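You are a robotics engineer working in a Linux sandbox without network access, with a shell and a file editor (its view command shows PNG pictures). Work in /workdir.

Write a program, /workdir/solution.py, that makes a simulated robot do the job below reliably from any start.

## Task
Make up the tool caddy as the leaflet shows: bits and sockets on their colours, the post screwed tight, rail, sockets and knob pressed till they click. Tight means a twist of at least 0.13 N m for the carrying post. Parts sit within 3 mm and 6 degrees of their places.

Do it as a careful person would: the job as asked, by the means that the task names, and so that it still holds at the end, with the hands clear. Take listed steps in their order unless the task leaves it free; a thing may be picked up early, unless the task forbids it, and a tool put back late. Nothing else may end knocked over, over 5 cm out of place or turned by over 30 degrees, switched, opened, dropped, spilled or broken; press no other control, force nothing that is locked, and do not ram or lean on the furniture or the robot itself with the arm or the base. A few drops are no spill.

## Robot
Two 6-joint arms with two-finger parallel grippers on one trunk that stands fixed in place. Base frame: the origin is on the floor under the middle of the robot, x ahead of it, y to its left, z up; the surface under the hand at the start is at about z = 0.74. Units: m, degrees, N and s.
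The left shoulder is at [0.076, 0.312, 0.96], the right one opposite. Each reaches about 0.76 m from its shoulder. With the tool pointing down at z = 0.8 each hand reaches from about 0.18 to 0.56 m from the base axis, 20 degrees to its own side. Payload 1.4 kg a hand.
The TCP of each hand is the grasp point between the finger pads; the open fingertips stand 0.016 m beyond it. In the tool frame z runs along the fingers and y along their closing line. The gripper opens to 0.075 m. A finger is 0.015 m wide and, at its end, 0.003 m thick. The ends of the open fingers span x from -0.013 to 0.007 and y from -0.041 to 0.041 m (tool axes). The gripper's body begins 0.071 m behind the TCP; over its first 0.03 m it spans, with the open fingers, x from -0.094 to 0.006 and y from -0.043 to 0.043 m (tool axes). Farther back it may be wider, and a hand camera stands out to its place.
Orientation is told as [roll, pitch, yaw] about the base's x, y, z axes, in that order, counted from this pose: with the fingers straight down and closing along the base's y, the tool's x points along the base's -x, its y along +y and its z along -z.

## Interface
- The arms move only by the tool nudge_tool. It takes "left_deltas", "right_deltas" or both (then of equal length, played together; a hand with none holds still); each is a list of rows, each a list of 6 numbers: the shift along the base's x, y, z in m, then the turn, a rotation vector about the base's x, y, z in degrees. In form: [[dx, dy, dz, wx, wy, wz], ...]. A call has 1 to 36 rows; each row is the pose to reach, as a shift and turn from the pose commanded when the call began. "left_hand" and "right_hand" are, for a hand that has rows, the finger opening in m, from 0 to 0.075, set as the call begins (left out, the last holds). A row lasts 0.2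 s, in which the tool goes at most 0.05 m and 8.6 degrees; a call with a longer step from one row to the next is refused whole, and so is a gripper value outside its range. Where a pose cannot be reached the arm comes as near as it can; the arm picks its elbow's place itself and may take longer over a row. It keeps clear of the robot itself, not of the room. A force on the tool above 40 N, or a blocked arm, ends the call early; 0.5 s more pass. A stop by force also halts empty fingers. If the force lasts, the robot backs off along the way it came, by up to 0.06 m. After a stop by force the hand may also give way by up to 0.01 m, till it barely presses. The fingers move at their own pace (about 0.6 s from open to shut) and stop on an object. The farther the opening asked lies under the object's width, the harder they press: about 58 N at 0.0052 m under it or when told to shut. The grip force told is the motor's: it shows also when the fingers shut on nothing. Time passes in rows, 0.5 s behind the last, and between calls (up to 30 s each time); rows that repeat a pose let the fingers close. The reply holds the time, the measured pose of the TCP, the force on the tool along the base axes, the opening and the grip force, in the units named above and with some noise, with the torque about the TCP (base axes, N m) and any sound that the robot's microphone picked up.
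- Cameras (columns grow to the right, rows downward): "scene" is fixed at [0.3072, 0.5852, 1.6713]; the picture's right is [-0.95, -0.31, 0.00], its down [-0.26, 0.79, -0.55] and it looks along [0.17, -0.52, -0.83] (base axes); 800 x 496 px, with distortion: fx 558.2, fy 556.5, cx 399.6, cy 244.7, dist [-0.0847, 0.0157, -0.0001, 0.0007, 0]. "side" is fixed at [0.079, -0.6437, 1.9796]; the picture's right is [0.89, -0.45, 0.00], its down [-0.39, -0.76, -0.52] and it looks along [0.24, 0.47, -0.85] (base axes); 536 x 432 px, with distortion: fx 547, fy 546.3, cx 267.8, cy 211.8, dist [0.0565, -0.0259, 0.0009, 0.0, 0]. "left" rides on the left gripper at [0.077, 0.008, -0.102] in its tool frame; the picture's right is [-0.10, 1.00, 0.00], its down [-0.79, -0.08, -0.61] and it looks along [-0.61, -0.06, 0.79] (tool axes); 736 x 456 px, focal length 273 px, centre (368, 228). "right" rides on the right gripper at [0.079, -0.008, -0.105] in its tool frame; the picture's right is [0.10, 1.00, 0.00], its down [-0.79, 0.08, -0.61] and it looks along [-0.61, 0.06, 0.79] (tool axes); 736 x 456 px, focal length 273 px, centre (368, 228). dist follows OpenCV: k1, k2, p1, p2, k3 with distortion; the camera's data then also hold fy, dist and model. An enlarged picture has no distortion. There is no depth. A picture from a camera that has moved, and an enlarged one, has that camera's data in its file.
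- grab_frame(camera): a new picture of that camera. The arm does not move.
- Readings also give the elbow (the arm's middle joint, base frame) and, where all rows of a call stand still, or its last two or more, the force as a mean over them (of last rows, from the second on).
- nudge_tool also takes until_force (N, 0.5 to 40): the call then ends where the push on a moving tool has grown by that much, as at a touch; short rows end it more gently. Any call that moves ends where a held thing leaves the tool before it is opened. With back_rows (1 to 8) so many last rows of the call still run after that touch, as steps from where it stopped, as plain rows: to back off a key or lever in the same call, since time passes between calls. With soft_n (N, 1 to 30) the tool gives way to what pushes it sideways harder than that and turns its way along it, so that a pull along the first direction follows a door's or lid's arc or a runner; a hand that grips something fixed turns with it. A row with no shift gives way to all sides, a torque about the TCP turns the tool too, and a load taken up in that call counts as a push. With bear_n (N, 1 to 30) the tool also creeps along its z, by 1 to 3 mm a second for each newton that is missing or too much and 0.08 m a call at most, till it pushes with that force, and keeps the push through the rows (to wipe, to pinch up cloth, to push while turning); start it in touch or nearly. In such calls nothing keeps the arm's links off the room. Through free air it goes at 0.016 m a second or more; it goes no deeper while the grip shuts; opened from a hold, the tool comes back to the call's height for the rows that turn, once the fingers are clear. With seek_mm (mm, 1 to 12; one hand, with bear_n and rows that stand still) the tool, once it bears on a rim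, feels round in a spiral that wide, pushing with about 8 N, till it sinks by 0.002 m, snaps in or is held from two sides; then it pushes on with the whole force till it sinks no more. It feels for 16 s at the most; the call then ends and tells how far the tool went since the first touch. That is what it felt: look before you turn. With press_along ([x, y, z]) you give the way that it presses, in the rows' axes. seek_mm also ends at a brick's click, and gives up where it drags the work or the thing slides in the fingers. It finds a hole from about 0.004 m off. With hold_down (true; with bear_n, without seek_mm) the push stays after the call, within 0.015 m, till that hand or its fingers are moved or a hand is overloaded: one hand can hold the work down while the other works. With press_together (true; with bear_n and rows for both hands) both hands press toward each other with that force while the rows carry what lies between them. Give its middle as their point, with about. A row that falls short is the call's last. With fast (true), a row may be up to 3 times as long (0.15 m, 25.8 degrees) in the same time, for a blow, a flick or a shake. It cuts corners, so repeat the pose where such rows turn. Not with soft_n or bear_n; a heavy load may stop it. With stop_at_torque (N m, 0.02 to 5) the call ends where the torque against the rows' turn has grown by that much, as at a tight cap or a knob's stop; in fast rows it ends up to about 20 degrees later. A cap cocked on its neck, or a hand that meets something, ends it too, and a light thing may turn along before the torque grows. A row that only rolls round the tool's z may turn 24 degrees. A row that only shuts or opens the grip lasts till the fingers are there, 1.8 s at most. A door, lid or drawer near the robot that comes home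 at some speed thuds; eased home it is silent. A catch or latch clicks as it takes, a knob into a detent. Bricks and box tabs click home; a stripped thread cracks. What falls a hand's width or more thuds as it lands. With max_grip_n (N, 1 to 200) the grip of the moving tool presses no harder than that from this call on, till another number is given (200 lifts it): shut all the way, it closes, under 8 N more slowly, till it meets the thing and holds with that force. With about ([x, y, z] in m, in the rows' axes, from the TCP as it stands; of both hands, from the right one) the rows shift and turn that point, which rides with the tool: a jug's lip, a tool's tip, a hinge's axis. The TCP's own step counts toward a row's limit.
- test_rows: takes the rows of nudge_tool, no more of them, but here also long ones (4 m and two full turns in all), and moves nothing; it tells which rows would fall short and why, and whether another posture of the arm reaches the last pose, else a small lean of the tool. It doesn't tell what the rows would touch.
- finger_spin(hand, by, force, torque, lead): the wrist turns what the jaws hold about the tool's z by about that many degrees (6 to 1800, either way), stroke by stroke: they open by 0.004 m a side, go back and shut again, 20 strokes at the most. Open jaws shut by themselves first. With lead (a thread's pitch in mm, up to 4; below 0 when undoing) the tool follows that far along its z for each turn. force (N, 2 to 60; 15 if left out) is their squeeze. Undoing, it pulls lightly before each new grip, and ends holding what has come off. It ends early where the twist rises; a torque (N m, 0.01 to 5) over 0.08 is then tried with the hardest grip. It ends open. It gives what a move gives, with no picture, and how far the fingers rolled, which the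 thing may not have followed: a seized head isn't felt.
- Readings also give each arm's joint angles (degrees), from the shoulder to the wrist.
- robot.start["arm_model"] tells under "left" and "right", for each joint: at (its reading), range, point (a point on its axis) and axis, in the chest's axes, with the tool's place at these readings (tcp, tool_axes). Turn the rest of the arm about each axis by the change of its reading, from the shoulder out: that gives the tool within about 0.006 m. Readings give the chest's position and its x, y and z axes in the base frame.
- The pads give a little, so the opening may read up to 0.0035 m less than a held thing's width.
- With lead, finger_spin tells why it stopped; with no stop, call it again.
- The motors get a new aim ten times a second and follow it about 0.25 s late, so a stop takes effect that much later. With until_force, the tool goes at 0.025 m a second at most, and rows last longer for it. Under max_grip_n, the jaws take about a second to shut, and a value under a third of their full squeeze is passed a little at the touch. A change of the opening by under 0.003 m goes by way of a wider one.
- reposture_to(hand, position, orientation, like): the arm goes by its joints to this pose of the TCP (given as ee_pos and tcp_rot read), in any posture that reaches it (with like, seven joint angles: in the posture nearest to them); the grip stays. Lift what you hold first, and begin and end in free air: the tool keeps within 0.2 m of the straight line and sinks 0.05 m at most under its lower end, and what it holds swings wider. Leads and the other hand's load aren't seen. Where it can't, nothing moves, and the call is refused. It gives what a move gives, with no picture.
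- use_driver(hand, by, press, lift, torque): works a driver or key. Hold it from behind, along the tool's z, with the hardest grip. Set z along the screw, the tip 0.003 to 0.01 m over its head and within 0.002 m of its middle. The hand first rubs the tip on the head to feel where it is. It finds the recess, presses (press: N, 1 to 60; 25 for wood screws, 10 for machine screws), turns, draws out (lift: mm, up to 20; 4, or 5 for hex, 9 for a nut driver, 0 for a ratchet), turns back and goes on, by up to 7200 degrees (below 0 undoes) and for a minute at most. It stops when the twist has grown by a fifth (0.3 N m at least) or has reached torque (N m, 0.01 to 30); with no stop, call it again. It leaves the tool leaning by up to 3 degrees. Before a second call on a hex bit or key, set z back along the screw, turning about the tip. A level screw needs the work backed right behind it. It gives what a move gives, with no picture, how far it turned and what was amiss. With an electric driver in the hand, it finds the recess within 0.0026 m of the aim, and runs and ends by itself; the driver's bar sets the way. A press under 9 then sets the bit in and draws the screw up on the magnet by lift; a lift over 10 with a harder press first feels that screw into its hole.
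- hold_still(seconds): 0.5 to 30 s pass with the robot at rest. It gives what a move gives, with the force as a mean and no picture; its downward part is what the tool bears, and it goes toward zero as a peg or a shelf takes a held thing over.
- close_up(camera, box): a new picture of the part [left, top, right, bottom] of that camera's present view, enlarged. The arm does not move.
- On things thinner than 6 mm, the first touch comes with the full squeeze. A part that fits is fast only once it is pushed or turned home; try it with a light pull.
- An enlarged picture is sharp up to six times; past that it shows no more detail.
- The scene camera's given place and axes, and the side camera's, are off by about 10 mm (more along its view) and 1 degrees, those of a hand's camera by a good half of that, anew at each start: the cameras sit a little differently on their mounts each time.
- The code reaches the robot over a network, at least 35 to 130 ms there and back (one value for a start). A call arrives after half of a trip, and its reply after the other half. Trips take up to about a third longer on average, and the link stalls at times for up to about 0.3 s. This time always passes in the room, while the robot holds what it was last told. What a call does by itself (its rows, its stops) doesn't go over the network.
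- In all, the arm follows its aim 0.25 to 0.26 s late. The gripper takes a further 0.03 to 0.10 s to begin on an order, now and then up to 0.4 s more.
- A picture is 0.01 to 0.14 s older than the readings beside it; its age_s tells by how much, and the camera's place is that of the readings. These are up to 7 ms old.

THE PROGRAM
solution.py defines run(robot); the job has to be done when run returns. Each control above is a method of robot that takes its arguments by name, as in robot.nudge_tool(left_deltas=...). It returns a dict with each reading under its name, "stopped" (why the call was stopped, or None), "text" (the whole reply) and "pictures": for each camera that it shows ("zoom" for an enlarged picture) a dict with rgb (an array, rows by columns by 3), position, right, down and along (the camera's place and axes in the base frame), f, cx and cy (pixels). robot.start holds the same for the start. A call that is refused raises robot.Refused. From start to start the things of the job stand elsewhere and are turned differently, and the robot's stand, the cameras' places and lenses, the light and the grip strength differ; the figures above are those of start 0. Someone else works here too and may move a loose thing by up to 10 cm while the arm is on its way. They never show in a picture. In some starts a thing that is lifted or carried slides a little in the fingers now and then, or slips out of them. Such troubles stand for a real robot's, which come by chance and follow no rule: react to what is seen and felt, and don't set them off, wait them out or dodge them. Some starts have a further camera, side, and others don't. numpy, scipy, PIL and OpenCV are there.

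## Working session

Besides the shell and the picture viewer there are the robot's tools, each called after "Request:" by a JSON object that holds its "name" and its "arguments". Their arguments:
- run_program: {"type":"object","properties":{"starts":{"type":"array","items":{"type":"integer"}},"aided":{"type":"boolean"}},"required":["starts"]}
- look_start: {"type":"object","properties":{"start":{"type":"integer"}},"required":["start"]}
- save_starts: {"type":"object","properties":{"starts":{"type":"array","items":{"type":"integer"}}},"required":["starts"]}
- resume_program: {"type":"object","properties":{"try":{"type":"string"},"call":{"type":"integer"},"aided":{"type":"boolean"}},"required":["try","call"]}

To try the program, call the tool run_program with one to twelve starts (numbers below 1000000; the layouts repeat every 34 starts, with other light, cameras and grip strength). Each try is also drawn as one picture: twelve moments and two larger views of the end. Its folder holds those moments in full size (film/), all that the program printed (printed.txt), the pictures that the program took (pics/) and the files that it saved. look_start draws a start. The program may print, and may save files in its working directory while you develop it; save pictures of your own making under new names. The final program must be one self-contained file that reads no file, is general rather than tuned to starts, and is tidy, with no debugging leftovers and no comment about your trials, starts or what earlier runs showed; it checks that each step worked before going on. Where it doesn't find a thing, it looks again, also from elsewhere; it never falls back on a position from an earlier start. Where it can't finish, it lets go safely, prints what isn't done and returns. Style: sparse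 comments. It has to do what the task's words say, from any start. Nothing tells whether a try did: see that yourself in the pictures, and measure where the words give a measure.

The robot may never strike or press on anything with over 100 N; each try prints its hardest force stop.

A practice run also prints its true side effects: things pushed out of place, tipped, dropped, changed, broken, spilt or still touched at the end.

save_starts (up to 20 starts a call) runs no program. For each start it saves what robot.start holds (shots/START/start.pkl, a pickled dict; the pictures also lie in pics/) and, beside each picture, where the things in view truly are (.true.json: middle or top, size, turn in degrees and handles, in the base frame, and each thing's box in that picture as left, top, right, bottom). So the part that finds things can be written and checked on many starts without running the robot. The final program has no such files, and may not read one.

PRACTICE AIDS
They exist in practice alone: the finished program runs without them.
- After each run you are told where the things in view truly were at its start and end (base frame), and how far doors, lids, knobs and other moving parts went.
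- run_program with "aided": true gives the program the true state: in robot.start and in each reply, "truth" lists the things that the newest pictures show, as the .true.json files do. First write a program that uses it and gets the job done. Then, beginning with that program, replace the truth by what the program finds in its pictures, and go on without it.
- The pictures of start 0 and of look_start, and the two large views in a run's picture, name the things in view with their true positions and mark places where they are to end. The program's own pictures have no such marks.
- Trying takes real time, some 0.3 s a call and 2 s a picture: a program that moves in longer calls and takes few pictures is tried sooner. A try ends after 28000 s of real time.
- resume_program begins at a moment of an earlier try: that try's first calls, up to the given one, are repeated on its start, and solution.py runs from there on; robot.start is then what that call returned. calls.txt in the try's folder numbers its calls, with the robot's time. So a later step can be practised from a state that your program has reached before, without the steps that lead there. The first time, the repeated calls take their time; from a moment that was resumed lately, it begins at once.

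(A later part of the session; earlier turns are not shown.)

```bash
cd /workdir; cat src/job.py | head -340
```

```text
import numpy as np
from kin import *
from arm import *
from calib import *
from plan import *
from debug import *

WIDE = (108, 0, 628, 322)
# Stations of a hand: bearing (outwards from straight ahead), reach, height and lean.
SURVEY = np.array([(25, 0.27, 0.97, 12), (-20, 0.27, 0.97, 14), (-55, 0.32, 0.97, 14),
                   (-45, 0.45, 0.97, 22), (-12, 0.43, 0.97, 22), (20, 0.43, 0.97, 22)])
VARIANTS = np.array([(0, 0, 0, 0), (14, 0.02, -0.02, 4), (6, -0.04, -0.03, -6)])
PARK = (35, 0.25, 0.96, 0)
HAND = np.concatenate([apart(TIPS, 0.02)[::6], apart(TIPS, 0.06)[::6], apart(ROOTS, 0.05), BODY])
TIGHT = 0.24


class Stuck(Exception):
    """The job cannot go on."""


def station(arm, bearing, reach, z, lean):
    bearing = np.radians(bearing) * np.sign(ARM_Y[arm.hand])
    return frame(aim(bearing, np.radians(lean)), (0.06 + reach * np.cos(bearing), ARM_Y[arm.hand] + reach * np.sin(bearing), z))


def levelled(pose, z=None):
    return flat(*pose[:2, 3], pose[2, 3] if z is None else z, yaw_of(pose))


class Grasp:
    """A part in the fingers; hold is the hand's pose in the part's frame."""

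    def __init__(self, part, arm, step):
        hold = inv(part.pose) @ arm.pose
        spin = np.arctan2(hold[1, 1], hold[0, 1]) - np.arctan2(step.hold[1, 1], step.hold[0, 1])
        if part.turns:
            spin = np.round(spin * part.turns / (2 * np.pi)) * 2 * np.pi / part.turns
        hold = frame(rot(2, -spin)) @ hold
        # The fingers square the part up and centre it as they shut.
        closing = step.hold[:3, 1]
        for _ in range(3):
            hold[:3, :3] = turn(np.cross(hold[:3, 1], closing)) @ hold[:3, :3]
        hold[:3, 3] -= closing * ((hold[:3, 3] - step.hold[:3, 3]) @ closing)
        self.thing, self.hold, self.width, self.opening = part, hold, step.width, arm.opening
        self.failures, self.excess = 0, 0
        part.held, part.handled, part.origin, part.refuted = True, True, part.pose, []

    def lost(self, tool):
        self.thing.lose(tool @ inv(self.hold))


class Approach:
    """Moves the held part about a place. Strokes are x, y, z in mm, turns in degrees and forces, in that place's axes."""

    def __init__(self, arm, goal, start):
        self.arm, self.hold, self.clicks = arm, arm.grasp.hold, arm.clicks
        self.place = goal @ inv(self.hold)
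        self.start_at(start)

    def start_at(self, start):
        arm, self.shift = self.arm, np.zeros(2)
        free = arm.settle(self.hand(start), near=0.001, tries=3) < 0.006
        self.lead = free * (arm.order - (2 * arm.q + arm.joints(self.hand(start))) / 3)

    def hand(self, stroke):
        return self.place @ twist(np.r_[np.r_[stroke[:2] + self.shift, stroke[2]] * MM, np.radians(stroke[3:6])]) @ self.hold

    @property
    def at(self):
        return (inv(self.place) @ self.arm.pose @ inv(self.hold))[:3, 3] / MM

    @property
    def spot(self):
        return np.clip(self.at[:2], -4, 4)

    @property
    def clicked(self):
        return self.arm.clicks > self.clicks

    def go(self, *strokes, **options):
        strokes = np.array(strokes, float)
        stopped = self.arm.push(np.array([self.hand(s) for s in strokes]), strokes[:, 6:] @ self.place[:3, :3].T, self.lead, **options)
        log('   go', strokes[-1, [0, 1, 2, 8]].round(1), sh(inv(self.place) @ self.arm.pose @ inv(self.hold)), 'CLICK' * self.clicked)  #dbg
        keep('go', stroke=strokes[-1], at=self.at, click=self.clicked)  #dbg
        return stopped

    def land(self, spot, rim, tilt=(0, 0)):
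        """Come down lightly on the rim; gives how far from the spot."""
        self.go(stroke(*spot, rim + 11, tilt), stroke(*spot, rim - 2, tilt), stroke(*spot, rim - 2, tilt, down=1.7))
        if self.at[2] > rim + 6:
            self.arm.grasp.excess = self.at[2] - rim
            self.arm.grasp.failures += 1
            self.lift(self.at[2])
            raise Trouble('it lands too high')
        return self.at[:2] - spot

    def hook_in(self, part):
        """Dip one corner of a bar into its pocket, slide it into the pocket's corner and lay it flat."""
        for corner in np.random.default_rng(self.arm.grasp.failures).permutation([(1, 1), (1, -1), (-1, 1), (-1, -1)] * 2)[:6]:
            roll, pitch = np.degrees(corner[::-1] * (-1.4, 2.8) * MM / part.shape.hi[1::-1])
            slide, rim, sway = 2.3 * corner, part.depth, np.degrees(MM / part.shape.hi[0])
            off = self.land(corner * (-4.5, -4), rim + 2, (roll, pitch))
            if abs(off).max() < 2.7:
                self.go(stroke(0, 0, rim - 3, (roll, pitch), slide, 2),
                        *[stroke(0, 0, rim - 4, (roll, 0), slide, 2, yaw) for yaw in (0, sway + 0.5, -sway - 0.5)],
                        stroke(0, 0, 2, (0, 0), slide / 2, 3), stroke(0, 0, 0, down=4))
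                if self.at[2] < 3:
                    return True
            self.lift(rim)
            self.shift -= 0.6 * off
        return False

    def rub_in(self, part):
        """Land on the seat and rub to and fro, a little farther along each time, till the part drops in; then press it home."""
        rim, sway, way = part.depth - 1, 0.9 * (part.turns > 0), 0
        for k in range(4):
            off = self.land((part.bias, 0), part.depth)
            rim, way = np.clip(self.at[2], rim, part.depth + 2.5), -way or -np.copysign(1, off[0])
            wide = min(1.8 + 0.5 * (k // 2 + self.arm.grasp.failures), 3.3)
            for x in part.bias + way * np.arange(7):
                if self.has_dropped(rim) or way * (self.at[0] - part.bias) > wide:
                    break
                self.go(*[stroke(x, side * wide, part.depth - 3, (0, 0), (0, 1.1 * side), 1.8, side * sway) for side in (way, -way)],
                        stroke(x, 0, part.depth - 3, down=2), speed=0.1)
            if self.has_dropped(rim) and self.press_home(part, rim):
                return True
            self.lift(part.depth)
            self.shift -= 0.5 * off
        return False

    def has_dropped(self, rim):
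        if rim - 2.4 < self.at[2] < rim - 1.2:
            self.go(stroke(*self.spot, rim - 6, down=2.2))
        return self.clicked or self.at[2] < rim - 2.4

    def press_home(self, part, rim):
        if part.turns and not part.snaps:
            self.start_at(stroke(0, 0, 3.5))
        spot = self.spot
        for force in (4, 8, 12, 16, 21) if part.snaps else (3, 6):
            stopped = self.go(stroke(*spot, 0, down=force), may_stop=True)
            if self.clicked:
                return True
            if stopped or self.at[2] > rim - 2.4 or not part.snaps and self.at[2] < part.rest + 1.5:
                break
        return self.at[2] < part.rest + (1.5 if part.snaps else 3)

    def lift(self, rim):
        self.go(stroke(*self.spot, rim + 11))


def stroke(x, y, z, tilt=(0, 0), slide=(0, 0), down=0, yaw=0):
    return np.array([x, y, z, *tilt, yaw, *slide, -down])


class Job:
    def __init__(self, robot):
        self.robot, self.world = robot, World()
        self.arms = [Arm(robot, hand) for hand in ARM_Y]
        self.out, self.stale, self.tours = None, False, 0

    def look(self, arm, points=None, margin=20):
        """A picture from the hand, enlarged round the points if any are given."""
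        box = WIDE
        if points is not None:
            seen = put(inv(arm.camera(arm.q)), points)
            uv = seen[:, :2] / np.maximum(seen[:, 2:], 0.03) * arm.lens[0] + arm.lens[1]
            size = 2 * arm.lens[1]
            lo, hi = np.clip(uv.min(0) - margin, 0, size), np.clip(uv.max(0) + margin, 0, size)
            half = size / 2 * np.clip(((hi - lo) / size).max(), 0.25, 1)
            middle = np.clip((lo + hi) / 2, half, size - half)
            box = (*(middle - half), *(middle + half))
        for _ in range(3):
            before = arm.camera(arm.q)
            view = View(self.robot.close_up(camera=arm.hand, box=[int(round(v)) for v in box])['pictures']['zoom'], arm)
            if np.linalg.norm(small(inv(before) @ view.pose) * (1, 1, 1, 0.2, 0.2, 0.2)) < 0.002:
                break
            log('   still moving')  #dbg
            arm.play(arm.order[None])
        return view

    def travel(self, arm, goal, opening=None):
        """Go up, over and down to a pose, no higher than the way needs."""
        if self.out is not arm:
            self.park()
        self.out, arm.bound_for = arm, goal
        points, here, grasp = HAND, arm.true(arm.order), arm.grasp
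        if grasp:
            points = np.concatenate([points, put(inv(grasp.hold), footprint(grasp.thing))])
        relief = Relief(self.world.known(), 32)
        lowest = 0.95 if self.stale else min(here[2, 3], goal[2, 3], 0.98)
        for z in np.arange(lowest, 0.99, 0.015):
            ends = [raised(pose, max(z - pose[2, 3], 0)) for pose in (here, goal)]
            way = arm.true(np.linspace(*arm.joints(np.array(ends)), 25))
            gap = np.minimum(relief.gaps(way, points, 32)[0], relief.gaps(arm.motor(way), MOTOR, 32)[0]).min()
            if gap > 28 and (arm.room(way).min() > 0 or z > 0.88):
                break
        if ends[0][2, 3] > here[2, 3] + 0.003:
            arm.line(ends[0], 0.7 if grasp else 1.0)
        arm.follow([arm.joints(ends[1])], 1.0 if grasp else 1.8, None if grasp else opening, 1)
        if ends[1][2, 3] > goal[2, 3] + 0.003:
            arm.line(goal, 0.7, rest=1)
        if np.linalg.norm(arm.miss(goal)[:3]) > 0.035:
            log('short', arm.miss(goal))  #dbg
            arm.relax()
            raise Trouble('the arm does not get there')

    def park(self):
        if self.out is not None:
            self.travel(self.out, station(self.out, *PARK), 0.0)
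            self.out = None

    def views_from(self, arm, poses, points=None):
        views = []
        for pose in poses:
            self.travel(arm, pose, 0.0)
            views.append(self.look(arm, points))
        return views

    def views_round(self, point, radius, count):
        """Pictures of one place from several sides."""
        points = point + radius * np.array([(1, 0, 0), (-1, 0, 0), (0, 1, 0), (0, -1, 0)])
        arm = min(self.arms, key=lambda arm: abs(point[1] - ARM_Y[arm.hand]) - 0.15 * (arm is self.out) + bool(arm.grasp))
        return self.views_from(arm, [arm.true(q) for q in varied_postures(arm, points, count)])

    def tour(self):
        """Pictures of the whole table, from a little elsewhere each time."""
        places = SURVEY + VARIANTS[self.tours % len(VARIANTS)]
        self.tours += 1
        arms = sorted(self.arms, key=lambda arm: arm is not self.out)
        return [view for arm in arms for view in self.views_from(arm, [station(arm, *place) for place in places])]

    def spot_base(self, views):
        """Sightings of the base, wherever it is; the best one first."""
        base = self.world.base
        guesses = sorted(((*guess_base(view, base), view) for view in views), key=lambda guess: -guess[0])
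        return [seen for merit, pose, view in guesses if merit > 0.4 for seen in sight_base(view, base, pose, [3, 3, 8, 3.5, 3.5, 1.5])]

    def survey(self):
        """Calibrate both arms on the base, and find all things."""
        base = self.world.base
        for arm in self.arms:
            arm.follow([arm.joints(station(arm, *PARK))], 2, 0)
        for _ in range(3):
            views = self.tour()
            sightings = self.spot_base(views)
            if not sightings:
                continue
            base.pose = calibrate(self.arms, sightings, levelled(sightings[0][0].pose @ sightings[0][1].pose, TABLE))
            for arm in self.arms[::-1]:
                postures = telling_postures(arm, base.pose, 8)
                near = self.views_from(arm, [arm.true(q) for q in postures], put(base.pose, base.shape.corners()))
                views, sightings = views + near, sightings + self.spot_base(near)
            self.park()
            first = sightings
            for spread in ([2, 2, 2, 0.5, 0.5, 0.5], [1, 1, 1, 0.25, 0.25, 0.25], None):
                base.pose = calibrate(self.arms, sightings, base.pose)
                for view in views:
                    view.place()
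                log('sightings', [sum(view.arm is arm for view, _ in sightings) for arm in self.arms])  #dbg
                if spread:
                    sightings = [seen for view in views for seen in sight_base(view, base, base.pose, spread)]
            strays = sum(np.linalg.norm(put(view.pose @ seen.pose, DOTS) - put(base.pose, DOTS)) > 0.012 for view, seen in first)
            log('strays', strays, len(first))  #dbg
            if strays < 4 and min(sum(view.arm is arm for view, _ in sightings) for arm in self.arms) >= 6:
                return self.world.take_stock(views)
            for arm in self.arms:
                arm.errors = SAG.copy()
        raise Stuck('the base is not to be seen clearly')

    def find_base(self, views):
        world, base = self.world, self.world.base
        found = Fit(base.pose)
        for view in world.best_views(base, base.pose, views, 3) + sorted(views, key=lambda view: -guess_base(view, base, [0])[0])[:2]:
            if found.support < 0.85:
                found = max(found, world.fit_base(view), key=lambda f: f.support - 10 / (f.count + 1))
        log('find base %.2f' % found.support, sh(inv(base.pose) @ found.pose))  #dbg
        if found.support < 0.65:
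            raise Trouble('the base is not to be seen')
        world.move_base(levelled(found.pose, TABLE))

    def review(self, wanted):
        """Look over the table again, and closely where the wanted parts were last seen."""
        self.stale, views = True, []
        for part in [part for part in wanted if part.last is not None][:2]:
            views += self.views_round(np.r_[part.last[:2, 3], TABLE + 0.015], 0.05 + 0.02 * part.searches, 3)
        views += self.tour()
        self.find_base(views)
        self.world.take_stock(views)
        self.stale = False

    def sight_caddy(self, view, about):
        """The base's pose as the hand sees it from where it now is."""
        world, was, found = self.world, self.world.base.pose, self.world.fit_base(view, about)
        log('   base %.2f %d' % (found.support, found.count), sh(inv(was) @ found.pose))  #dbg
        if found.support < 0.68:
            self.stale = True
            raise Trouble('the base is not where it was')
        world.move_base(levelled(found.pose, TABLE))
        if np.linalg.norm(put(was, about) - put(found.pose, about)) > 0.012:
            raise Trouble('the base has shifted')
        return found.pose

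    def sight_part(self, part, view):
        """Correct a part's pose by a close picture, or mark the part as missing."""
        was = part.pose
        sure, pose = self.world.examine(part, was, [view], 3, 0.4)
        if sure < 0.5:
            sure, pose = max((sure + 0.05, pose), self.world.examine(part, was, [view], 8, 1), key=lambda found: found[0])
        log('   sight %.2f' % sure, sh(inv(was) @ pose))  #dbg
        if sure < 0.34 - 0.05 * len(part.refuted):
            part.refuted.append(was)
            part.lose(was)
            raise Trouble('it is not where it was')
        part.pose = pose
        if np.linalg.norm(small(inv(was) @ pose) * (1, 1, 1, 0, 0, 0.06 * bool(part.turns))) > 0.009:
            raise Trouble('it has shifted')

    def take(self, thing, step):
        """Look at a thing from close by and shut the fingers on it."""
        arm, was = step.arm, thing.pose
        log('take', thing.name, arm.hand, '%.1f' % step.merit, 'final' if step.final else 'staging', 'tilt %.0f' % np.degrees(np.arccos(min(1, -step.grasp[2, 2]))), was[:3, 3].round(3))  #dbg
        self.travel(arm, raised(step.grasp, 0.05), step.opening)
        view = self.look(arm, put(was, thing.shape.corners()), 40)
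        keep('take', name=thing.name, hand=arm.hand, pose=was)  #dbg
        if thing is self.world.base or thing.fitted:
            self.sight_caddy(view, put(inv(self.world.base.pose), step.grasp[:3, 3]) * (1, 1, 0))
        else:
            self.sight_part(thing, view)
        turned = yaw_of(thing.pose @ inv(was)) if thing.turns or not thing.upright else 0
        grasp = flat(*thing.pose[:3, 3], turned) @ frame(None, -was[:3, 3]) @ step.grasp
        arm.settle(raised(grasp, 0.025), 0.5, 0.0015, 3)
        arm.settle(raised(grasp, 0.012), 0.3, 0.001, 3)
        if arm.settle(grasp, 0.25, 0.001) < 0.0045:
            arm.grip(0)
            log('   grip %.1f of %.1f' % (arm.opening * 1e3, step.width * 1e3), sh(inv(grasp) @ arm.pose))  #dbg
            if -0.004 < arm.opening - step.width < 0.0018:
                return
            arm.grip(step.opening)
```

```bash
cd /workdir; cat src/job.py | tail -n +341
```

```text
        self.stale = True
        raise Trouble('the fingers did not get round it')

    def pick(self, part, step):
        self.take(part, step)
        step.arm.grasp = Grasp(part, step.arm, step)

    def see_hold(self, arm):
        """Measure how the part lies in the fingers; gives the view, with the part as one of the hand's own bodies."""
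        view, grasp = self.look(arm), arm.grasp
        part = grasp.thing
        found = self.world.fit_held(view, part, grasp.hold)
        log('   held %.2f %d' % (found.support, found.count), sh(grasp.hold @ inv(view.tool) @ found.pose))  #dbg
        keep('held', name=part.name, hand=arm.hand, prior=grasp.hold, hold=inv(found.pose) @ view.tool, support=found.support)  #dbg
        if found.support > 0.55:
            grasp.hold = inv(found.pose) @ view.tool
        view.own.append((part.shape, view.tool @ inv(grasp.hold)))
        return view

    def let_go(self, arm, opening):
        if arm.grasp:
            arm.grasp.thing.held, arm.grasp = False, None
        arm.follow([arm.q], 0.5, may_stop=True)
        arm.grip(opening)
        arm.rise(0.05)

    def hover(self, arm, target, height):
        """Bring the held part over a place and measure its hold there."""
        hold = arm.grasp.hold
        self.travel(arm, raised(target @ hold, height))
        view = self.see_hold(arm)
        if np.linalg.norm(small(inv(hold) @ arm.grasp.hold) * (1, 1, 1, 0.05, 0.05, 0.05)) > 0.009:
            raise Trouble('it has slid in the fingers')
        return view

    def set_down(self, step):
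        """Lower the held part on to a place. Twice the same early touch means that it hangs low in the fingers."""
        arm, grasp = step.arm, step.arm.grasp
        self.hover(arm, step.target, 0.035)
        up = step.target[2, :3]
        approach = Approach(arm, step.target @ grasp.hold, np.r_[(10 + grasp.excess) * up, np.zeros(6)])
        for height in np.arange(grasp.excess - 4, -13, -8):
            approach.go(np.r_[height * up, 0, 0, 0, -up])
            if approach.at @ up < 2.5 or approach.at @ up > height + 10:
                break
        early = approach.at @ up
        if early > 6 and abs(early - grasp.excess) > 7 and grasp.failures < 6:
            grasp.excess, self.stale = early, True
            raise Trouble('it touches too early')
        grasp.thing.pose = frame(None, approach.place[:3, :3] @ approach.at * (MM, MM, 0)) @ step.target
        self.let_go(arm, grasp.width + 0.016)
        if early > 6 or not grasp.thing.upright:
            grasp.thing.lose(grasp.thing.pose)

    def drag_base(self, step):
        arm, base = step.arm, self.world.base
        self.take(base, step)
        hold = inv(base.pose) @ arm.pose
        try:
            arm.line(step.target @ hold, 0.3)
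            for _ in range(2):
                arm.line(frame(None, arm.miss(step.target @ hold)[:3]) @ arm.true(arm.order), 0.2)
        finally:
            self.world.move_base(levelled(arm.pose @ inv(hold), TABLE))
            self.let_go(arm, step.opening)
        arm.rise(0.05)
        self.sight_caddy(self.look(arm), np.zeros(3))

    def line_up(self, step):
        """Measure a held part and its seat in one picture; gives the hand's pose with the part seated."""
        arm, world, part = step.arm, self.world, step.arm.grasp.thing
        spin = inv(world.base.pose @ part.seat) @ step.target
        view = self.hover(arm, step.target, (part.depth + 17) * MM)
        base, carrier = self.sight_caddy(view, part.seat[:3, 3]), part.carrier
        seat = base @ part.seat
        if carrier:
            spread = [1, 1, 0.5, 0.05, 0.05, 0.4 * carrier.turns]
            found = fit([view], carrier.shape, base @ carrier.seat, spread, world.bodies(carrier, world.base), put(inv(carrier.seat), part.seat[:3, 3]))
            log('   carrier %.2f %d' % (found.support, found.count), sh(inv(base @ carrier.seat) @ found.pose))  #dbg
            if found.support > 0.45:
                seat = found.pose @ inv(carrier.seat) @ part.seat
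        step.target = world.base.pose @ part.seat @ spin
        goal = seat @ spin @ arm.grasp.hold
        keep('goal', name=part.name, hand=arm.hand, base=base, seat=seat, goal=goal, tool=view.tool)  #dbg
        if arm.room(goal) < -0.02 or np.linalg.norm(arm.miss(goal)[:2]) > 0.02:
            raise Trouble('its seat has shifted')
        return goal

    def tighten(self):
        """One step towards having the post tight; tells whether it is."""
        post = self.world.post
        if not post.fitted:
            self.bring_to_seat(post)
        elif (step := plan_screw(self.world, self.arms)) is None:
            self.draw_base_near()
        else:
            self.take(post, step)
            try:
                post.fast = self.screw(step.arm, step.hold, step.width + 0.012)
            finally:
                self.let_go(step.arm, step.opening)
            if not post.fast:
                post.lose(post.pose)
        return post.fast

    def screw(self, arm, hold, opening):
        """Turn the post, stroke by stroke, till the twist shows that it is tight."""
        post = levelled(arm.pose @ inv(hold))

        def hand(angles, z):
            return levelled(post, z) @ frame(rot(2, angles)) @ hold

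        def limit(way):
            angles = way * np.radians(np.arange(0, 200, 4))
            fine = (arm.room(hand(angles, None)) > 0.06) & (abs(arm.joints(hand(angles, None))[:, 5]) < 1.7)
            return angles[max(fine.argmin() - 1, 0)]

        first, last, angle, turned, free, felt, careful = limit(1), limit(-1), 0.0, 0.0, [0.05], [0], False
        log('   strokes', np.degrees([first, last]))  #dbg
        while turned < np.radians(2200) and first - last > 0.5 and arm.opening > 0.016:
            if angle - last < 0.04:
                arm.follow([arm.q], 0.5)
                arm.grip(opening)
                z = TABLE + DECK * MM + 0.002
                arm.follow(arm.joints(hand(np.linspace(angle, first, 12), z)), 1.5)
                arm.settle(hand(first, z), near=0.0008)
                arm.grip(0)
                angle = first
            end, z = angle - 0.04 if careful else last, (arm.pose @ inv(hold))[2, 3] - 0.005
            limits = {} if careful else {'stop_at_torque': 0.17}
            stopped = arm.follow(arm.joints(hand(np.linspace(angle, end, 12)[1:], z)), 0.6, rest=2, may_stop=True, **limits)
            if stopped:
                end = angle + wrap(yaw_of(inv(post) @ arm.pose @ inv(hold)) - (angle + end) / 2) + (end - angle) / 2
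            turned, angle = turned + max(angle - end, 0.04), end
            felt.append(0 if stopped else arm.torque - np.median(free))
            log('   turn %.0f %.0f' % tuple(np.degrees([turned, angle])), arm.torque, (inv(post) @ arm.pose @ inv(hold))[:3, 3].round(4) * 1e3)  #dbg
            if np.mean(felt[-2:]) > TIGHT:
                return True
            if not stopped and not careful:
                free.append(arm.torque)
            careful = bool(stopped) or felt[-1] > 0.08
        return False

    def seat(self, step):
        arm, world = step.arm, self.world
        part, width = arm.grasp.thing, arm.grasp.width
        approach = Approach(arm, self.line_up(step), stroke(0, 0, part.depth + 9))
        if not (approach.hook_in if part in (world.level, world.holder) else approach.rub_in)(part):
            raise Trouble('it does not go in')
        part.pose, part.fitted, part.fast = world.base.pose @ part.seat, True, approach.clicked
        self.let_go(arm, width + 0.008)
        view = self.look(arm)
        self.sight_caddy(view, part.seat[:3, 3])
        if not self.looks_seated(part, [view]) and not part.fast:
            self.confirm([part], self.views_round(part.middle, 0.04, 3))

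    def looks_seated(self, part, views):
        world = self.world
        seat = world.base.pose @ part.seat
        sure, pose = world.examine(part, seat, views, 2, 1.5)
        log('   seated', part.name, '%.2f' % sure, sh(inv(seat) @ pose))  #dbg
        return sure > 0.3 and world.at_seat(part, pose)

    def confirm(self, parts, views):
        """Mark those of the parts as loose that the views do not show on their seats."""
        self.find_base(views)
        for part in parts:
            if not self.looks_seated(part, views):
                part.lose(part.pose)

    def bring_to_seat(self, part):
        """One step on a part's way; tells whether it is fitted."""
        if part.fitted:
            return True
        if part.held:
            arm = next(arm for arm in self.arms if arm.grasp)
            step = self.next_place(arm, arm.grasp.failures < 3)
        else:
            step = plan_step(self.world, part, self.arms)
            if step is None:
                return self.make_room(part)
            self.pick(part, step)
        if step.final:
            self.seat(step)
        else:
            self.set_down(step)
        return part.fitted

    def next_place(self, arm, to_seat):
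        arm.grasp.failures += 1
        step = plan_place(self.world, arm, to_seat)
        if step is None:
            raise Stuck('there is no place for the ' + arm.grasp.thing.name)
        return step

    def move_aside(self, part, keep_off):
        step = plan_step(self.world, part, self.arms, Relief(keep_off))
        if step:
            self.pick(part, step)
            self.set_down(step)
        return step is not None

    def make_room(self, part):
        """Clear a part's nearest neighbour away, or else draw the base nearer."""
        loose = [other for other in self.world.known(part) if other in self.world.parts and not other.fitted]
        points = put(part.pose, footprint(part))
        gaps = [other.shape.distance(put(inv(other.pose), points), 0.2).min() for other in loose]
        keep_off = [Thing('room', [lathe([(0, 90), (9, 90)], 'mixed')]).at(frame(None, part.middle))]
        for k in np.argsort(gaps)[:3]:
            if gaps[k] < 0.06 and self.move_aside(loose[k], keep_off):
                return False
        if self.draw_base_near():
            part.lose(part.pose)
        return False

    def draw_base_near(self):
        """One step towards having the base in easy reach; tells whether it is there."""
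        world = self.world
        step, blocking = plan_drag(world, self.arms)
        if step is None:
            return True
        log('drag', step.target[:2, 3] - world.base.pose[:2, 3], [part.name for part in blocking])  #dbg
        keep_off = [world.base.at(pose) for pose in between(world.base.pose, step.target, 4)]
        if not any(self.move_aside(part, keep_off) for part in blocking):
            self.drag_base(step)
            return True
        return False

    def persist(self, thing, attempt):
        """Repeat an attempt till it is done, looking for what has gone astray in between."""
        for arm in self.arms:
            arm.shunned = []
        for _ in range(18):
            wanted = [part for part in self.world.parts if part.pose is None and part.searches < 3]
            busy = [arm for arm in self.arms if arm.grasp and arm.grasp.thing is not thing]
            try:
                if self.stale or wanted:
                    self.review(wanted)
                elif thing.pose is None:
                    raise Stuck(f'the {thing.name} is not to be found')
                elif busy:
                    self.set_down(self.next_place(busy[0], False))
                elif attempt():
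                    return checkpoint(self, thing.name)  #dbg
                    return
            except Trouble as trouble:
                print(f'{thing.name}: {trouble}')
                log('TROUBLE', thing.name, trouble)  #dbg
                if self.out:
                    self.out.shunned.append(self.out.bound_for)
        raise Stuck(f'the {thing.name} cannot be put in place')

    def assemble(self):
        world = self.world
        self.persist(world.base, self.draw_base_near)
        for _ in range(3):
            for part in world.parts:
                if not part.fitted:
                    part.searches = 0
                    self.persist(part, self.tighten if part is world.post else lambda: self.bring_to_seat(part))
            self.confirm([part for part in world.parts if not part.fast], self.views_round(world.base.middle, 0.09, 4))
            if all(part.fitted for part in world.parts):
                return

    def withdraw(self):
        """Put down what is held and take the hands away."""
        self.stale = False
        for arm in self.arms:
            for _ in range(7):
                try:
                    if arm.grasp:
                        self.set_down(self.next_place(arm, False))
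                except (Trouble, Stuck) as trouble:
                    print(trouble)
        try:
            for arm in self.arms:
                if arm.grasp:
                    self.let_go(arm, arm.grasp.width + 0.016)
            self.park()
        except Trouble as trouble:
            print(trouble)


def run(robot):
    robot = Rec(robot)  #dbg
    job = Job(robot)
    LOG.job = job  #dbg
    try:
        job.survey()
        checkpoint(job, 'survey')  #dbg
        if MODE == 'survey': return  #dbg
        job.assemble()
    except Exception as reason:
        print('Stopping:', reason)
        import traceback; log('STOP', reason, '' if isinstance(reason, (Stuck, Trouble)) else traceback.format_exc())  #dbg
    job.withdraw()
    undone = [part.name for part in job.world.parts if not (part.fast if part is job.world.post else part.fitted)]
    print('Not done: ' + ', '.join(undone) if undone else 'The caddy is made up.')
```

```bash
cd /workdir; cat src/kin.py src/arm.py; cat t13.py
```

```text
import numpy as np
from scipy.spatial.transform import Rotation as Rot

DOWN = np.diag([-1.0, 1.0, -1.0])
ARM_Y = {'left': 0.3, 'right': -0.3}
UPPER, FORE, BEND = 0.264, np.hypot(0.245, 0.06), np.arctan2(0.06, 0.245)
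WRIST, TOOL = 0.074, np.array([0.044, 0.0, 0.1663])
STRETCH = 0.25
Q_LO = np.radians([-140, -88, 2, -86, -86, -118])
Q_HI = np.radians([140, 118, 175, 86, 86, 118])


def rot(axis, a):
    a = np.asarray(a, float)
    R = np.zeros(a.shape + (3, 3))
    i, j = (axis + 1) % 3, (axis + 2) % 3
    R[..., axis, axis] = 1
    R[..., i, i] = R[..., j, j] = np.cos(a)
    R[..., j, i] = np.sin(a)
    R[..., i, j] = -np.sin(a)
    return R


def frame(R=None, p=(0, 0, 0)):
    R = np.eye(3) if R is None else np.asarray(R)
    p = np.asarray(p, float)
    T = np.zeros(np.broadcast_shapes(R.shape[:-2], p.shape[:-1]) + (4, 4))
    T[..., :3, :3], T[..., :3, 3], T[..., 3, 3] = R, p, 1
    return T


def flat(x, y, z, yaw):
    return frame(rot(2, yaw), (x, y, z))


def inv(T):
    Rt = np.swapaxes(T[..., :3, :3], -1, -2)
    return frame(Rt, -(Rt @ T[..., :3, 3:])[..., 0])


def put(T, pts):
    return np.asarray(pts, float) @ np.swapaxes(T[..., :3, :3], -1, -2) + (T[..., None, :3, 3] if T.ndim > 2 else T[:3, 3])


def turn(v):
    return Rot.from_rotvec(v).as_matrix()


def turn_of(R):
    return Rot.from_matrix(R).as_rotvec()


def twist(v):
    return frame(turn(v[3:6]), v[:3])


def small(T):
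    return np.concatenate([T[..., :3, 3], turn_of(T[..., :3, :3])], -1)


def yaw_of(T):
    return np.arctan2(T[1, 0], T[0, 0])


def wrap(a):
    return (a + np.pi) % (2 * np.pi) - np.pi


def raised(T, dz):
    return frame(None, (0, 0, dz)) @ T


def between(a, b, n):
    t = np.arange(1, n + 1)[:, None] / n
    return frame(turn(t * turn_of(b[:3, :3] @ a[:3, :3].T)) @ a[:3, :3], a[:3, 3] + t * (b[:3, 3] - a[:3, 3]))


def links(hand, q):
    q = np.asarray(q, float)
    R1 = rot(2, q[..., 0])
    R2 = R1 @ rot(1, q[..., 1])
    R3 = R2 @ rot(1, q[..., 2] - np.pi / 2)
    R4 = R3 @ rot(1, q[..., 3] - np.pi / 2)
    R5 = R4 @ rot(0, q[..., 4])
    R6 = R5 @ rot(2, q[..., 5]) @ DOWN
    shoulder = np.array([0.06, ARM_Y[hand], 0.96]) + 0.02 * R1[..., 0]
    elbow = shoulder + UPPER * R2[..., 2]
    knuckle = elbow + R3 @ np.array([0.245, 0, 0.06])
    wrist = knuckle - WRIST * R4[..., 2]
    return (shoulder, elbow, knuckle, wrist), (R1, R2, R3, R4, R5), frame(R6, wrist + R6 @ TOOL)


def forward(hand, q):
    return links(hand, q)[2]


def solve(hand, T):
    """Joint angles for tool poses, and how far (rad) each stays from the nearest limit."""
    R = T[..., :3, :3]
    w = T[..., :3, 3] - R @ TOOL - np.array([0.06, ARM_Y[hand], 0.96])
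    a1 = np.arctan2(w[..., 1], w[..., 0])
    M = rot(2, -a1) @ R @ DOWN
    pitch = np.arctan2(M[..., 0, 2], M[..., 2, 2])
    a5 = -np.arcsin(np.clip(M[..., 1, 2], -1, 1))
    a6 = np.arctan2(M[..., 1, 0], M[..., 1, 1])
    r = np.hypot(w[..., 0], w[..., 1]) - 0.02 + WRIST * np.sin(pitch)
    z = w[..., 2] + WRIST * np.cos(pitch)
    c = (r * r + z * z - UPPER ** 2 - FORE ** 2) / (2 * UPPER * FORE)
    e = np.arccos(np.clip(c, -1, np.cos(STRETCH)))
    a2 = np.arctan2(r, z) - np.arctan2(FORE * np.sin(e), UPPER + FORE * np.cos(e))
    a3 = e + BEND
    q = np.stack([a1, a2, a3, pitch + np.pi - a2 - a3, a5, a6], -1)
    room = np.minimum(q - Q_LO, Q_HI - q).min(-1)
    return np.clip(q, Q_LO, Q_HI), np.minimum(room, np.where(e > STRETCH + 1e-6, e - STRETCH, 3 * (np.cos(STRETCH) - c)))


def jacobian(hand, q):
    T, moved = forward(hand, q), forward(hand, q + 1e-6 * np.eye(6))
    return np.c_[moved[:, :3, 3] - T[:3, 3], turn_of(moved[:, :3, :3] @ T[:3, :3].T)].T / 1e-6


def read_pose(reply, hand):
    return frame(Rot.from_euler('xyz', reply[hand + '_tcp_rot'], degrees=True).as_matrix() @ DOWN, reply[hand + '_ee_pos'])


def read_joints(reply, hand):
    j = np.radians(reply[hand + '_joint angles'])
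    s = 1 if hand == 'right' else -1
    q = np.array([s * j[0], j[1], j[3], j[4], s * (np.pi / 2 - j[5]), -s * j[6]])
    J = jacobian(hand, q)[:3]
    return q + J.T @ np.linalg.solve(J @ J.T + 0.02 * np.eye(3), reply[hand + '_ee_pos'] - forward(hand, q)[:3, 3])


def aim(yaw, lean=0.0, roll=0.0):
    """Tool axes for a heading, leant about the closing line and rolled about the tool's x."""
    return rot(2, yaw) @ rot(0, roll) @ rot(1, -np.asarray(lean)) @ DOWN
import numpy as np
from kin import *
from debug import *

STIFFNESS = np.array([75, 75, 75, 13, 13, 13])
# The corners of the hand's camera and body that come nearest to the robot's stand.
BULK = np.array([(x, side * y, z) for x, y, z in ((102, 24, -95), (102, 24, -128), (6, 44, -68), (-94, 44, -68), (0, 44, -250), (-85, 44, -250))
                 for side in (-1, 1)]) / 1000
# An arm's errors: joint offsets, twist of the camera's mount, joint sag under load, twist of the trunk.
SAG = np.r_[np.zeros(12), np.radians([0, 0.04, 0.01, 0.5, 1.2, 0]), np.zeros(6)]


def load_torques(hand, q):
    """Roughly what gravity asks of each joint."""
    (shoulder, elbow, knuckle, wrist), axes, tool = links(hand, q)
    masses = [(1.4, (shoulder + elbow) / 2), (1.0, (elbow + knuckle) / 2), (0.45, knuckle), (0.4, wrist),
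              (0.7, wrist + 0.06 * tool[..., :3, 2])]
    torques = np.zeros(np.shape(q))
    for joint, at, axis, first in ((1, shoulder, axes[0][..., 1], 0), (2, elbow, axes[0][..., 1], 1),
                                   (3, knuckle, axes[0][..., 1], 2), (4, wrist, axes[3][..., 0], 4)):
        lever = sum(m * (place - at) for m, place in masses[first:])
        torques[..., joint] = 9.81 * (lever[..., 0] * axis[..., 1] - lever[..., 1] * axis[..., 0])
    return torques


def camera_pose(picture):
    axes = np.array([picture['right'], picture['down'], picture['along']]).T
    return frame(Rot.from_matrix(axes).as_matrix(), picture['position'])


class Trouble(Exception):
    """A step did not go as planned."""


class Arm:
    """One arm, moved in true coordinates through a model of its errors."""

    def __init__(self, robot, hand):
        self.robot, self.hand = robot, hand
        self.errors, self.clicks, self.grasp = SAG.copy(), 0, None
        self.bound_for, self.shunned = None, []
        self.note(robot.start)
        self.order = self.q
        picture = robot.start['pictures'][hand]
        self.mount = inv(forward(hand, self.q)) @ camera_pose(picture)
        self.lens = picture['f'], np.array([picture['cx'], picture['cy']])

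    def true(self, q, errors=None):
        e = self.errors if errors is None else errors
        return twist(e[18:]) @ forward(self.hand, q + e[:6] + e[12:18] * load_torques(self.hand, q))

    def camera(self, q, errors=None):
        e = self.errors if errors is None else errors
        return self.true(q, e) @ self.mount @ twist(e[6:12])

    def joints(self, pose):
        e = self.errors
        bent = solve(self.hand, inv(twist(e[18:])) @ pose)[0] - e[:6]
        q = bent - e[12:18] * load_torques(self.hand, bent)
        return bent - e[12:18] * load_torques(self.hand, q)

    def room(self, poses):
        """How far the joints stay from their limits at these poses, and the hand from the robot's stand."""
        poses = inv(twist(self.errors[18:])) @ poses
        q, room = solve(self.hand, poses)
        q = q - self.errors[:6]
        x, y, z = np.moveaxis(put(poses, BULK), -1, 0)
        gap = np.minimum(np.hypot(np.maximum(x - 0.16, 0), np.maximum(z - 0.85, 0)),
                         np.hypot(np.hypot(x - 0.06, y - ARM_Y[self.hand]), np.maximum(z - 1, 0)) - 0.07)
        return np.min([room, q[..., 2] - BEND - STRETCH, np.minimum(q - Q_LO, Q_HI - q).min(-1), 10 * (gap.min(-1) - 0.018)], 0)

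    def motor(self, poses):
        """The frames of the wrist's motor, which does not roll with the hand."""
        return poses @ frame(DOWN @ rot(2, -self.joints(poses)[..., 5]), -TOOL)

    @property
    def pose(self):
        return self.true(self.q)

    def note(self, reply):
        self.q, self.reply = read_joints(reply, self.hand), reply
        self.opening, self.torque = reply[self.hand + '_opening'], reply[self.hand + '_wrist_torque'][2]
        self.clicks += any(line.startswith('heard') and ('snap' in line or 'click' in line) for line in reply['text'].split('\n'))

    def play(self, path, opening=None, may_stop=False, **options):
        """Send rows that take the command through these joint angles; tells why they stopped, if they did."""
        start, poses = forward(self.hand, self.order), forward(self.hand, path)
        rows = np.c_[poses[:, :3, 3] - start[:3, 3], np.degrees(turn_of(poses[:, :3, :3] @ start[:3, :3].T))]
        if opening is not None:
            options[self.hand + '_hand'] = float(np.clip(opening, 0, 0.075))
        try:
            self.note(self.robot.nudge_tool(**{self.hand + '_deltas': rows.round(7).tolist()}, **options))
        except self.robot.Refused as refusal:
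            raise Trouble(str(refusal))
        self.order, stopped = path[-1], self.reply['stopped']
        if stopped or 'out of reach' in self.reply['text']:
            log('stop', (stopped or 'out of reach')[:90])  #dbg
            self.relax()
        if self.grasp and (self.opening < self.grasp.opening - 0.005 or 'left the tool' in (stopped or '')):
            self.grasp.lost(self.pose)
            self.grasp = None
            raise Trouble('it slipped out of the fingers')
        if stopped and not may_stop:
            raise Trouble(stopped)
        return stopped

    def relax(self):
        """Set the command to where the arm is; after a stop it is otherwise unknown."""
        self.order, reply = self.q, self.reply
        try:
            self.note(self.robot.reposture_to(hand=self.hand, position=list(reply[self.hand + '_ee_pos']),
                                              orientation=list(reply[self.hand + '_tcp_rot']), like=list(reply[self.hand + '_joint angles'])))
        except self.robot.Refused as refusal:
            print(refusal)
        log('relax', sh(inv(self.true(self.order)) @ self.pose), self.reply['stopped'])  #dbg

    def follow(self, corners, speed=1.0, opening=None, rest=0, **options):
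        """Take the command through these joint angles, easing in and out."""
        corners = np.vstack([self.order, corners])
        dense = np.concatenate([np.linspace(a, b, 12, endpoint=False) for a, b in zip(corners, corners[1:])] + [corners[-1:]])
        poses = forward(self.hand, dense)
        shift = np.linalg.norm(np.diff(poses[:, :3, 3], axis=0), axis=1)
        swing = np.linalg.norm(turn_of(poses[1:, :3, :3] @ np.swapaxes(poses[:-1, :3, :3], 1, 2)), axis=1)
        cost = np.r_[0, np.cumsum(np.maximum(shift / 0.04, swing / np.radians(7)) / speed + 1e-9)]
        n = int(np.ceil(cost[-1] + 1)) if cost[-1] > 0.3 else 1
        steps = np.minimum(np.minimum(np.arange(n) + 0.6, np.arange(n)[::-1] + 0.4), 1)
        at = np.cumsum(steps) / steps.sum() * cost[-1]
        path = np.array([np.interp(at, cost, column) for column in dense.T]).T
        path = np.vstack([path] + [path[-1]] * max(rest, speed > 1))
        for part in np.array_split(path, int(max(np.ceil(len(path) / 36), np.ceil(swing.sum() / 2.7)))):
            stopped = self.play(part, opening, **options, **({'fast': True} if speed > 1 else {}))
            if stopped:
                return stopped

    def line(self, goal, speed=1.0, opening=None, **options):
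        return self.follow(self.joints(between(self.true(self.order), goal, 6)), speed, opening, **options)

    def rise(self, height, speed=0.6):
        self.line(raised(self.true(self.order), height), speed)

    def grip(self, opening):
        self.play(self.order[None], opening, may_stop=True)

    def miss(self, goal):
        return np.r_[goal[:3, 3] - self.pose[:3, 3], turn_of(goal[:3, :3] @ self.pose[:3, :3].T)]

    def settle(self, goal, speed=0.3, near=0.0006, tries=7):
        """Move the command on till, in spite of friction, the readings agree with a pose; gives how far off it stays."""
        for k in range(tries):
            miss, order = self.miss(goal) * (0.8 if k else 1), self.true(self.order)
            if np.linalg.norm(miss * (1, 1, 0.6, 0.04, 0.04, 0.06)) < near * (0.6 + k / 5):
                break
            if k and np.linalg.norm(order[:3, 3] + miss[:3] - goal[:3, 3]) > 0.017:
                break
            self.line(frame(turn(miss[3:]) @ order[:3, :3], order[:3, 3] + miss[:3]), speed)
            if 'leant' in self.reply['text']:
                raise Trouble('the arm touches something')
        log('   settle', k, (self.miss(goal)[:3] * 1e3).round(1), 'lead', ((self.true(self.order) - self.pose)[:3, 3] * 1e3).round(1))  #dbg
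        return np.linalg.norm(self.miss(goal)[:3])

    def push(self, poses, forces, lead, speed=0.15, **options):
        """Go through poses with the command ahead by lead, and wind up the soft joints to push with each force."""
        return self.follow(self.joints(poses) + lead + forces @ jacobian(self.hand, self.q)[:3] / STIFFNESS, speed, **options)
# planner dry run on a surveyed world
from bench import *
def lean(T): return np.degrees(np.arccos(min(1,-T[2,2])))
def say(st): return '%s%.1f/%d%s'%(st.arm.hand[0],st.merit,lean(st.grasp),'' if st.final else '>')
def first_ck(dr): return min(glob.glob(dr+'/ck_*.pkl'),key=lambda f:int(f.split('_')[-1][:-4]))
def dry(dr):
    J=offjob(first_ck(dr)); W,arms=J.world,J.arms; t0=time.time(); st,bl=plan_drag(W,arms); o='%s(%d)'%(dr[-3:],int(dr.split('start')[-1])%34)
    if st:
        o+=' drag %s %s'%((st.target-W.base.pose)[:2,3].round(2),say(st))
        for b in bl:
            s2=plan_step(W,b,arms,Relief([W.base.at(p) for p in between(W.base.pose,st.target,4)])); o+=' '+b.name[:3]+(say(s2) if s2 else 'NONE')
            if s2: b.pose=s2.target
        W.move_base(st.target)
    o+=' |'
    for t in W.parts:
        if t.pose is None: o+=' '+t.name[:3]+':LOST'; t.pose=W.base.pose@t.seat; t.fitted=True; continue
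        r=min(np.hypot(t.middle[0]-.06,t.middle[1]-y) for y in (.3,-.3)); p=''
        for k in range(4):
            st=plan_step(W,t,arms)
            if st is None: p+='NONE(%.3f)'%r; break
            p+=say(st); t.pose=st.target
            if st.final: break
        if not(st and k==0 and st.merit>-3): o+=' '+t.name[:3]+':'+p
        t.pose=W.base.pose@t.seat; t.fitted=True
        if t is W.post: s2=plan_screw(W,arms); o+=' screw:'+(say(s2) if s2 else 'NONE')
    print(o,'%.0fs'%(time.time()-t0),flush=True)
if __name__=='__main__':
    for dr in sys.argv[1:]: dry(dr)
```

```bash
cd /workdir; cat src/parts.py; sed -n 1,131p src/shapes.py | grep -n "def \|FINGERS\|PALM" ; ls runs | tail -50 | tr '\n' ' '
```

```text
import numpy as np
from shapes import *

DECK = 16.0
SOCKET_R = dict(zip(COLOURS, (8.5, 9.0, 9.6, 10.9, 12.0, 13.0)))
SOCKET_X = dict(zip(COLOURS, np.arange(-2.5, 3) * 36.4))
BIT_X = dict(zip(COLOURS, np.arange(-3.5, 4) * 22.0))
RAIL_Y, HOLDER_Y, POST_Y, DRIVER_Y, LEVEL_X = -14.0, -62.0, 28.0, 70.0, -72.0
PIN_X = (-72.8, 36.4)


def pocket(x, y, half_x, half_y, gap):
    walls = []
    for s in (-1, 1):
        walls.append(box(*sorted((x + s * half_x, x + s * (half_x + 2.5))), y - half_y, y + half_y, DECK, DECK + 7, 'teal', 0))
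        for t in (-1, 1):
            walls.append(box(*sorted((x + s * gap, x + s * (half_x + 2.5))), *sorted((y + t * half_y, y + t * (half_y + 2.5))),
                             DECK, DECK + 7, 'teal', 0))
    return walls


def base_solids():
    solids = [box(-125, 125, -98, 98, 0, DECK, 'teal', 0.3, 1.3)]
    solids += [disc(x, -87, DECK + 0.1, 5.5, colour) for colour, x in BIT_X.items()]
    solids += [box(-104, 104, y - 0.6, y + 0.6, DECK, DECK + 0.1, 'white') for y in (RAIL_Y - 13, RAIL_Y + 13)]
    solids += [box(x - 0.6, x + 0.6, RAIL_Y - 11, RAIL_Y + 11, DECK, DECK + 0.1, 'white') for x in (-106, 106)]
    solids += pocket(0, HOLDER_Y, 96, 13, 20) + pocket(LEVEL_X, POST_Y, 38.3, 8.8, 14)
    solids += [lathe([(DECK, r), (DECK + h, r)], 'steel', x, y, 0, 8) for x, y, r, h in
               ((0, POST_Y, 4, 12), (PIN_X[0], RAIL_Y, 3, 8), (PIN_X[1], RAIL_Y, 3, 8))]
    for s in (-1, 1):
        solids.append(box(*sorted((s * 104.5, s * 107.5)), DRIVER_Y - 12, DRIVER_Y + 12, DECK, DECK + 17, 'teal', 0))
        solids += [box(x - 5, x + 5, *sorted((DRIVER_Y + s * w, DRIVER_Y + s * (w + 2.5))), DECK, DECK + h, 'teal', 0)
                   for x, w, h in ((-83, 19, 12.5), (-13, 19, 12.5), (35, 6.7, 17))]
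    return solids


def rail_solids():
    solids = [box(-105, 105, -12, 12, 0, 10, 'black', 0.7, 0.5)]
    solids += [lathe([(10, 4.4), (17.9, 4.4), (19, 3.3)], colour, x, sides=16) for colour, x in SOCKET_X.items()]
    return solids


def holder_solids():
    solids = [box(-95, 95, -12, 12, 0, 20, 'grey', 0.5, 0.4)]
    for colour, x in BIT_X.items():
        solids += [disc(x, 0, 20.1, 7.75, colour), disc(x, 0, 20.2, 5, 'mixed', 0)]
    return solids


def level_solids():
    return [box(-37.5, 37.5, -8, 8, 0, 22, 'amber', 1, 0.9), box(-15, 15, -5.5, 5.5, 22, 22.1, 'mixed', 0),
            box(-13.5, 13.5, -4.3, 4.3, 22, 22.2, 'lime', 0.5), box(-15, 15, -8.1, 8.1, 6, 16, 'mixed', 0),
            box(-12, 12, -8.2, 8.2, 8, 14, 'lime', 0)]


def driver_solids():
    squash = 27 / 35
    return [lying([(-102.5, 4), (-100, 10), (-95, 14), (-88, 16)], 'mint', 13.5, squash),
            lying([(-88, 16), (-78, 17.2), (-60, 17.5), (-45, 17), (-30, 14.5)], 'mixed', 13.5, squash),
            lying([(-30, 14.5), (-20, 13.8), (-6, 14.6)], 'black', 13.5, squash),
            lying([(-6, 15), (0, 15)], 'mint', 13.5, squash),
            lying([(0, 3.2), (62, 3.2)], 'steel', 13.5), lying([(62, 5), (102.5, 5)], 'steel', 13.5)]


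def post_solids():
    return [lathe([(0, 11), (13, 11), (18, 9)], 'steel', trust=0.6), lathe([(18, 9), (60, 9)], 'steel'),
            lathe([(60, 9), (62, 11.3), (89, 11.3), (90, 10.3)], 'steel'), lathe([(90, 4.5), (99, 4.5), (100, 3.5)], 'steel')]


def knob_solids():
    return [lathe([(0, 12), (13, 12)], 'brick', trust=0.6),
            lathe([(13, 17.5), (14.5, 19), (23.3, 19), (25, 17.75), (28.3, 10)], 'brick', sides=32)]


def socket_solids(colour):
    r = SOCKET_R[colour]
    return [lathe([(0, r), (6, r)], 'steel', trust=0.4), lathe([(6, r + 0.1), (20, r + 0.1)], colour),
            lathe([(20, r), (27, r), (28, r - 0.8)], 'steel', trust=0.7)]


def bit_solids(colour):
    return [lathe([(0, 3.4), (18, 3.4)], 'steel', trust=0.5, sides=12),
            lathe([(18, 4), (19, 4.65), (35, 4.65), (36, 4)], colour, sides=16),
            lathe([(36, 3), (41, 3), (50, 1.5)], 'steel', trust=0, sides=8)]


def block_solids():
    return [box(-70.5, 70.5, -37.5, 37.5, 0, 13, 'wood', 1, 0.5)]


def tray_solids():
    solids = [box(-126, 126, -116, 116, 0, 4, 'tray', 0)]
    for s in (-1, 1):
        solids += [box(*sorted((s * 123, s * 128.5)), -114, 114, 0, 13, 'tray'), box(-124, 124, *sorted((s * 112.5, s * 118)), 0, 13, 'tray')]
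    return solids


def finger_solids(side):
    sections = [(16, -5, 3), (0, -20, 5), (-14, -35, 7.5), (-50, -88, 22), (-71, -90, 22)]
    return [([(x, side * y, z) for z, back, thick in pair for x in (back, 5) for y in (0, thick)], 'dark', 0)
            for pair in zip(sections, sections[1:])]


def palm_solids():
    return [box(-94, 6, -44, 44, -101, -68, 'dark', 0), box(-85, 0, -40, 40, -250, -101, 'dark', 0)]


def camera_solids():
    cube = [(86.3 + 0.79 * up - 0.61 * on, y, 0.61 * up + 0.79 * on - 113.5) for up in (-12, 12) for on in (-12, 12) for y in (-21, 21)]
    return [(cube, 'dark', 0), box(0, 80, -14, 14, -124, -104, 'dark', 0)]


def motor_solids():
    return [lying([(30, 34), (88, 34)], 'dark', 0)]


def across(xs, y, zs, width, heading=0):
    """Grips as (x, y, z, heading, width), from both ends."""
    return [(x, y, z, heading + flip, width) for x in xs for z in zs for flip in (0, 180)]


def around(zs, width):
    return [(0, 0, z, 0, width) for z in zs]


BRIMS = {'rail': 16.5, 'driver': 20, 'knob': 25}
DRIVER_GRIPS = across((-45, -58, -70), 0, (21, 26, 31), 34.7) + across([-22], 0, (21, 26, 31), 27.8)
RAIL_GRIPS = (across((0, -15, 15, -28, 28, -38, 38, -45, 45), 0, (18, 21), 24)
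              + [grip for heading in (0, 45, 90, 135) for grip in across((-18.2, 18.2), 0, [28], 8.8, heading)])
BASE_GRIPS = (across((-60, -35, 35, 60), HOLDER_Y, [33.7], 31) + across((LEVEL_X - 25, LEVEL_X + 25), POST_Y, [33.7], 22.6)
              + across([35], DRIVER_Y, [35], 18.4) + across([-13], DRIVER_Y, [35], 43) + across((-106, 106), DRIVER_Y, [35], 3, 90))


def leaflet_solids():
    return [([(x, y, z) for x in (k * 10, 250 - k * 10) for y in (-215, 215) for z in (k * 21.5, k * 21.5 + 32)], 'mixed', 0)
            for k in range(12)]
37:    def __init__(self, solids):
63:    def patches(self, most=14):
83:    def corners(self):
87:    def cast(self, eye, rays):
102:    def distance(self, points, limit=0.02):
112:def box(x0, x1, y0, y1, z0, z1, colour, trust=1.0, bevel=0.0):
119:def lathe(profile, colour, x=0.0, y=0.0, trust=1.0, sides=24):
125:def disc(x, y, z, r, colour, trust=1.0):
129:def lying(profile, colour, height, squash=1.0, trust=1.0):
009_start36 010_start1 010_start13 010_start18 010_start2 010_start3 010_start30 011_start0 011_start1 012_start0 013_start0 014_start0 015_start0 016_start0 017_start0 018_start0 019_start0 020_start0 020_start1 021_start0 022_start0 022_start1 022_start2 022_start3 023_start3 024_start3 025_start0 025_start1 026_start0 026_start1 026_start4 026_start6 027_start102 027_start103 027_start104 027_start105 027_start106 027_start107 027_start108 027_start109 028_start102 028_start103 028_start104 028_start105 028_start106 028_start108 029_start102 029_start105 030_start102 031_start102 
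```

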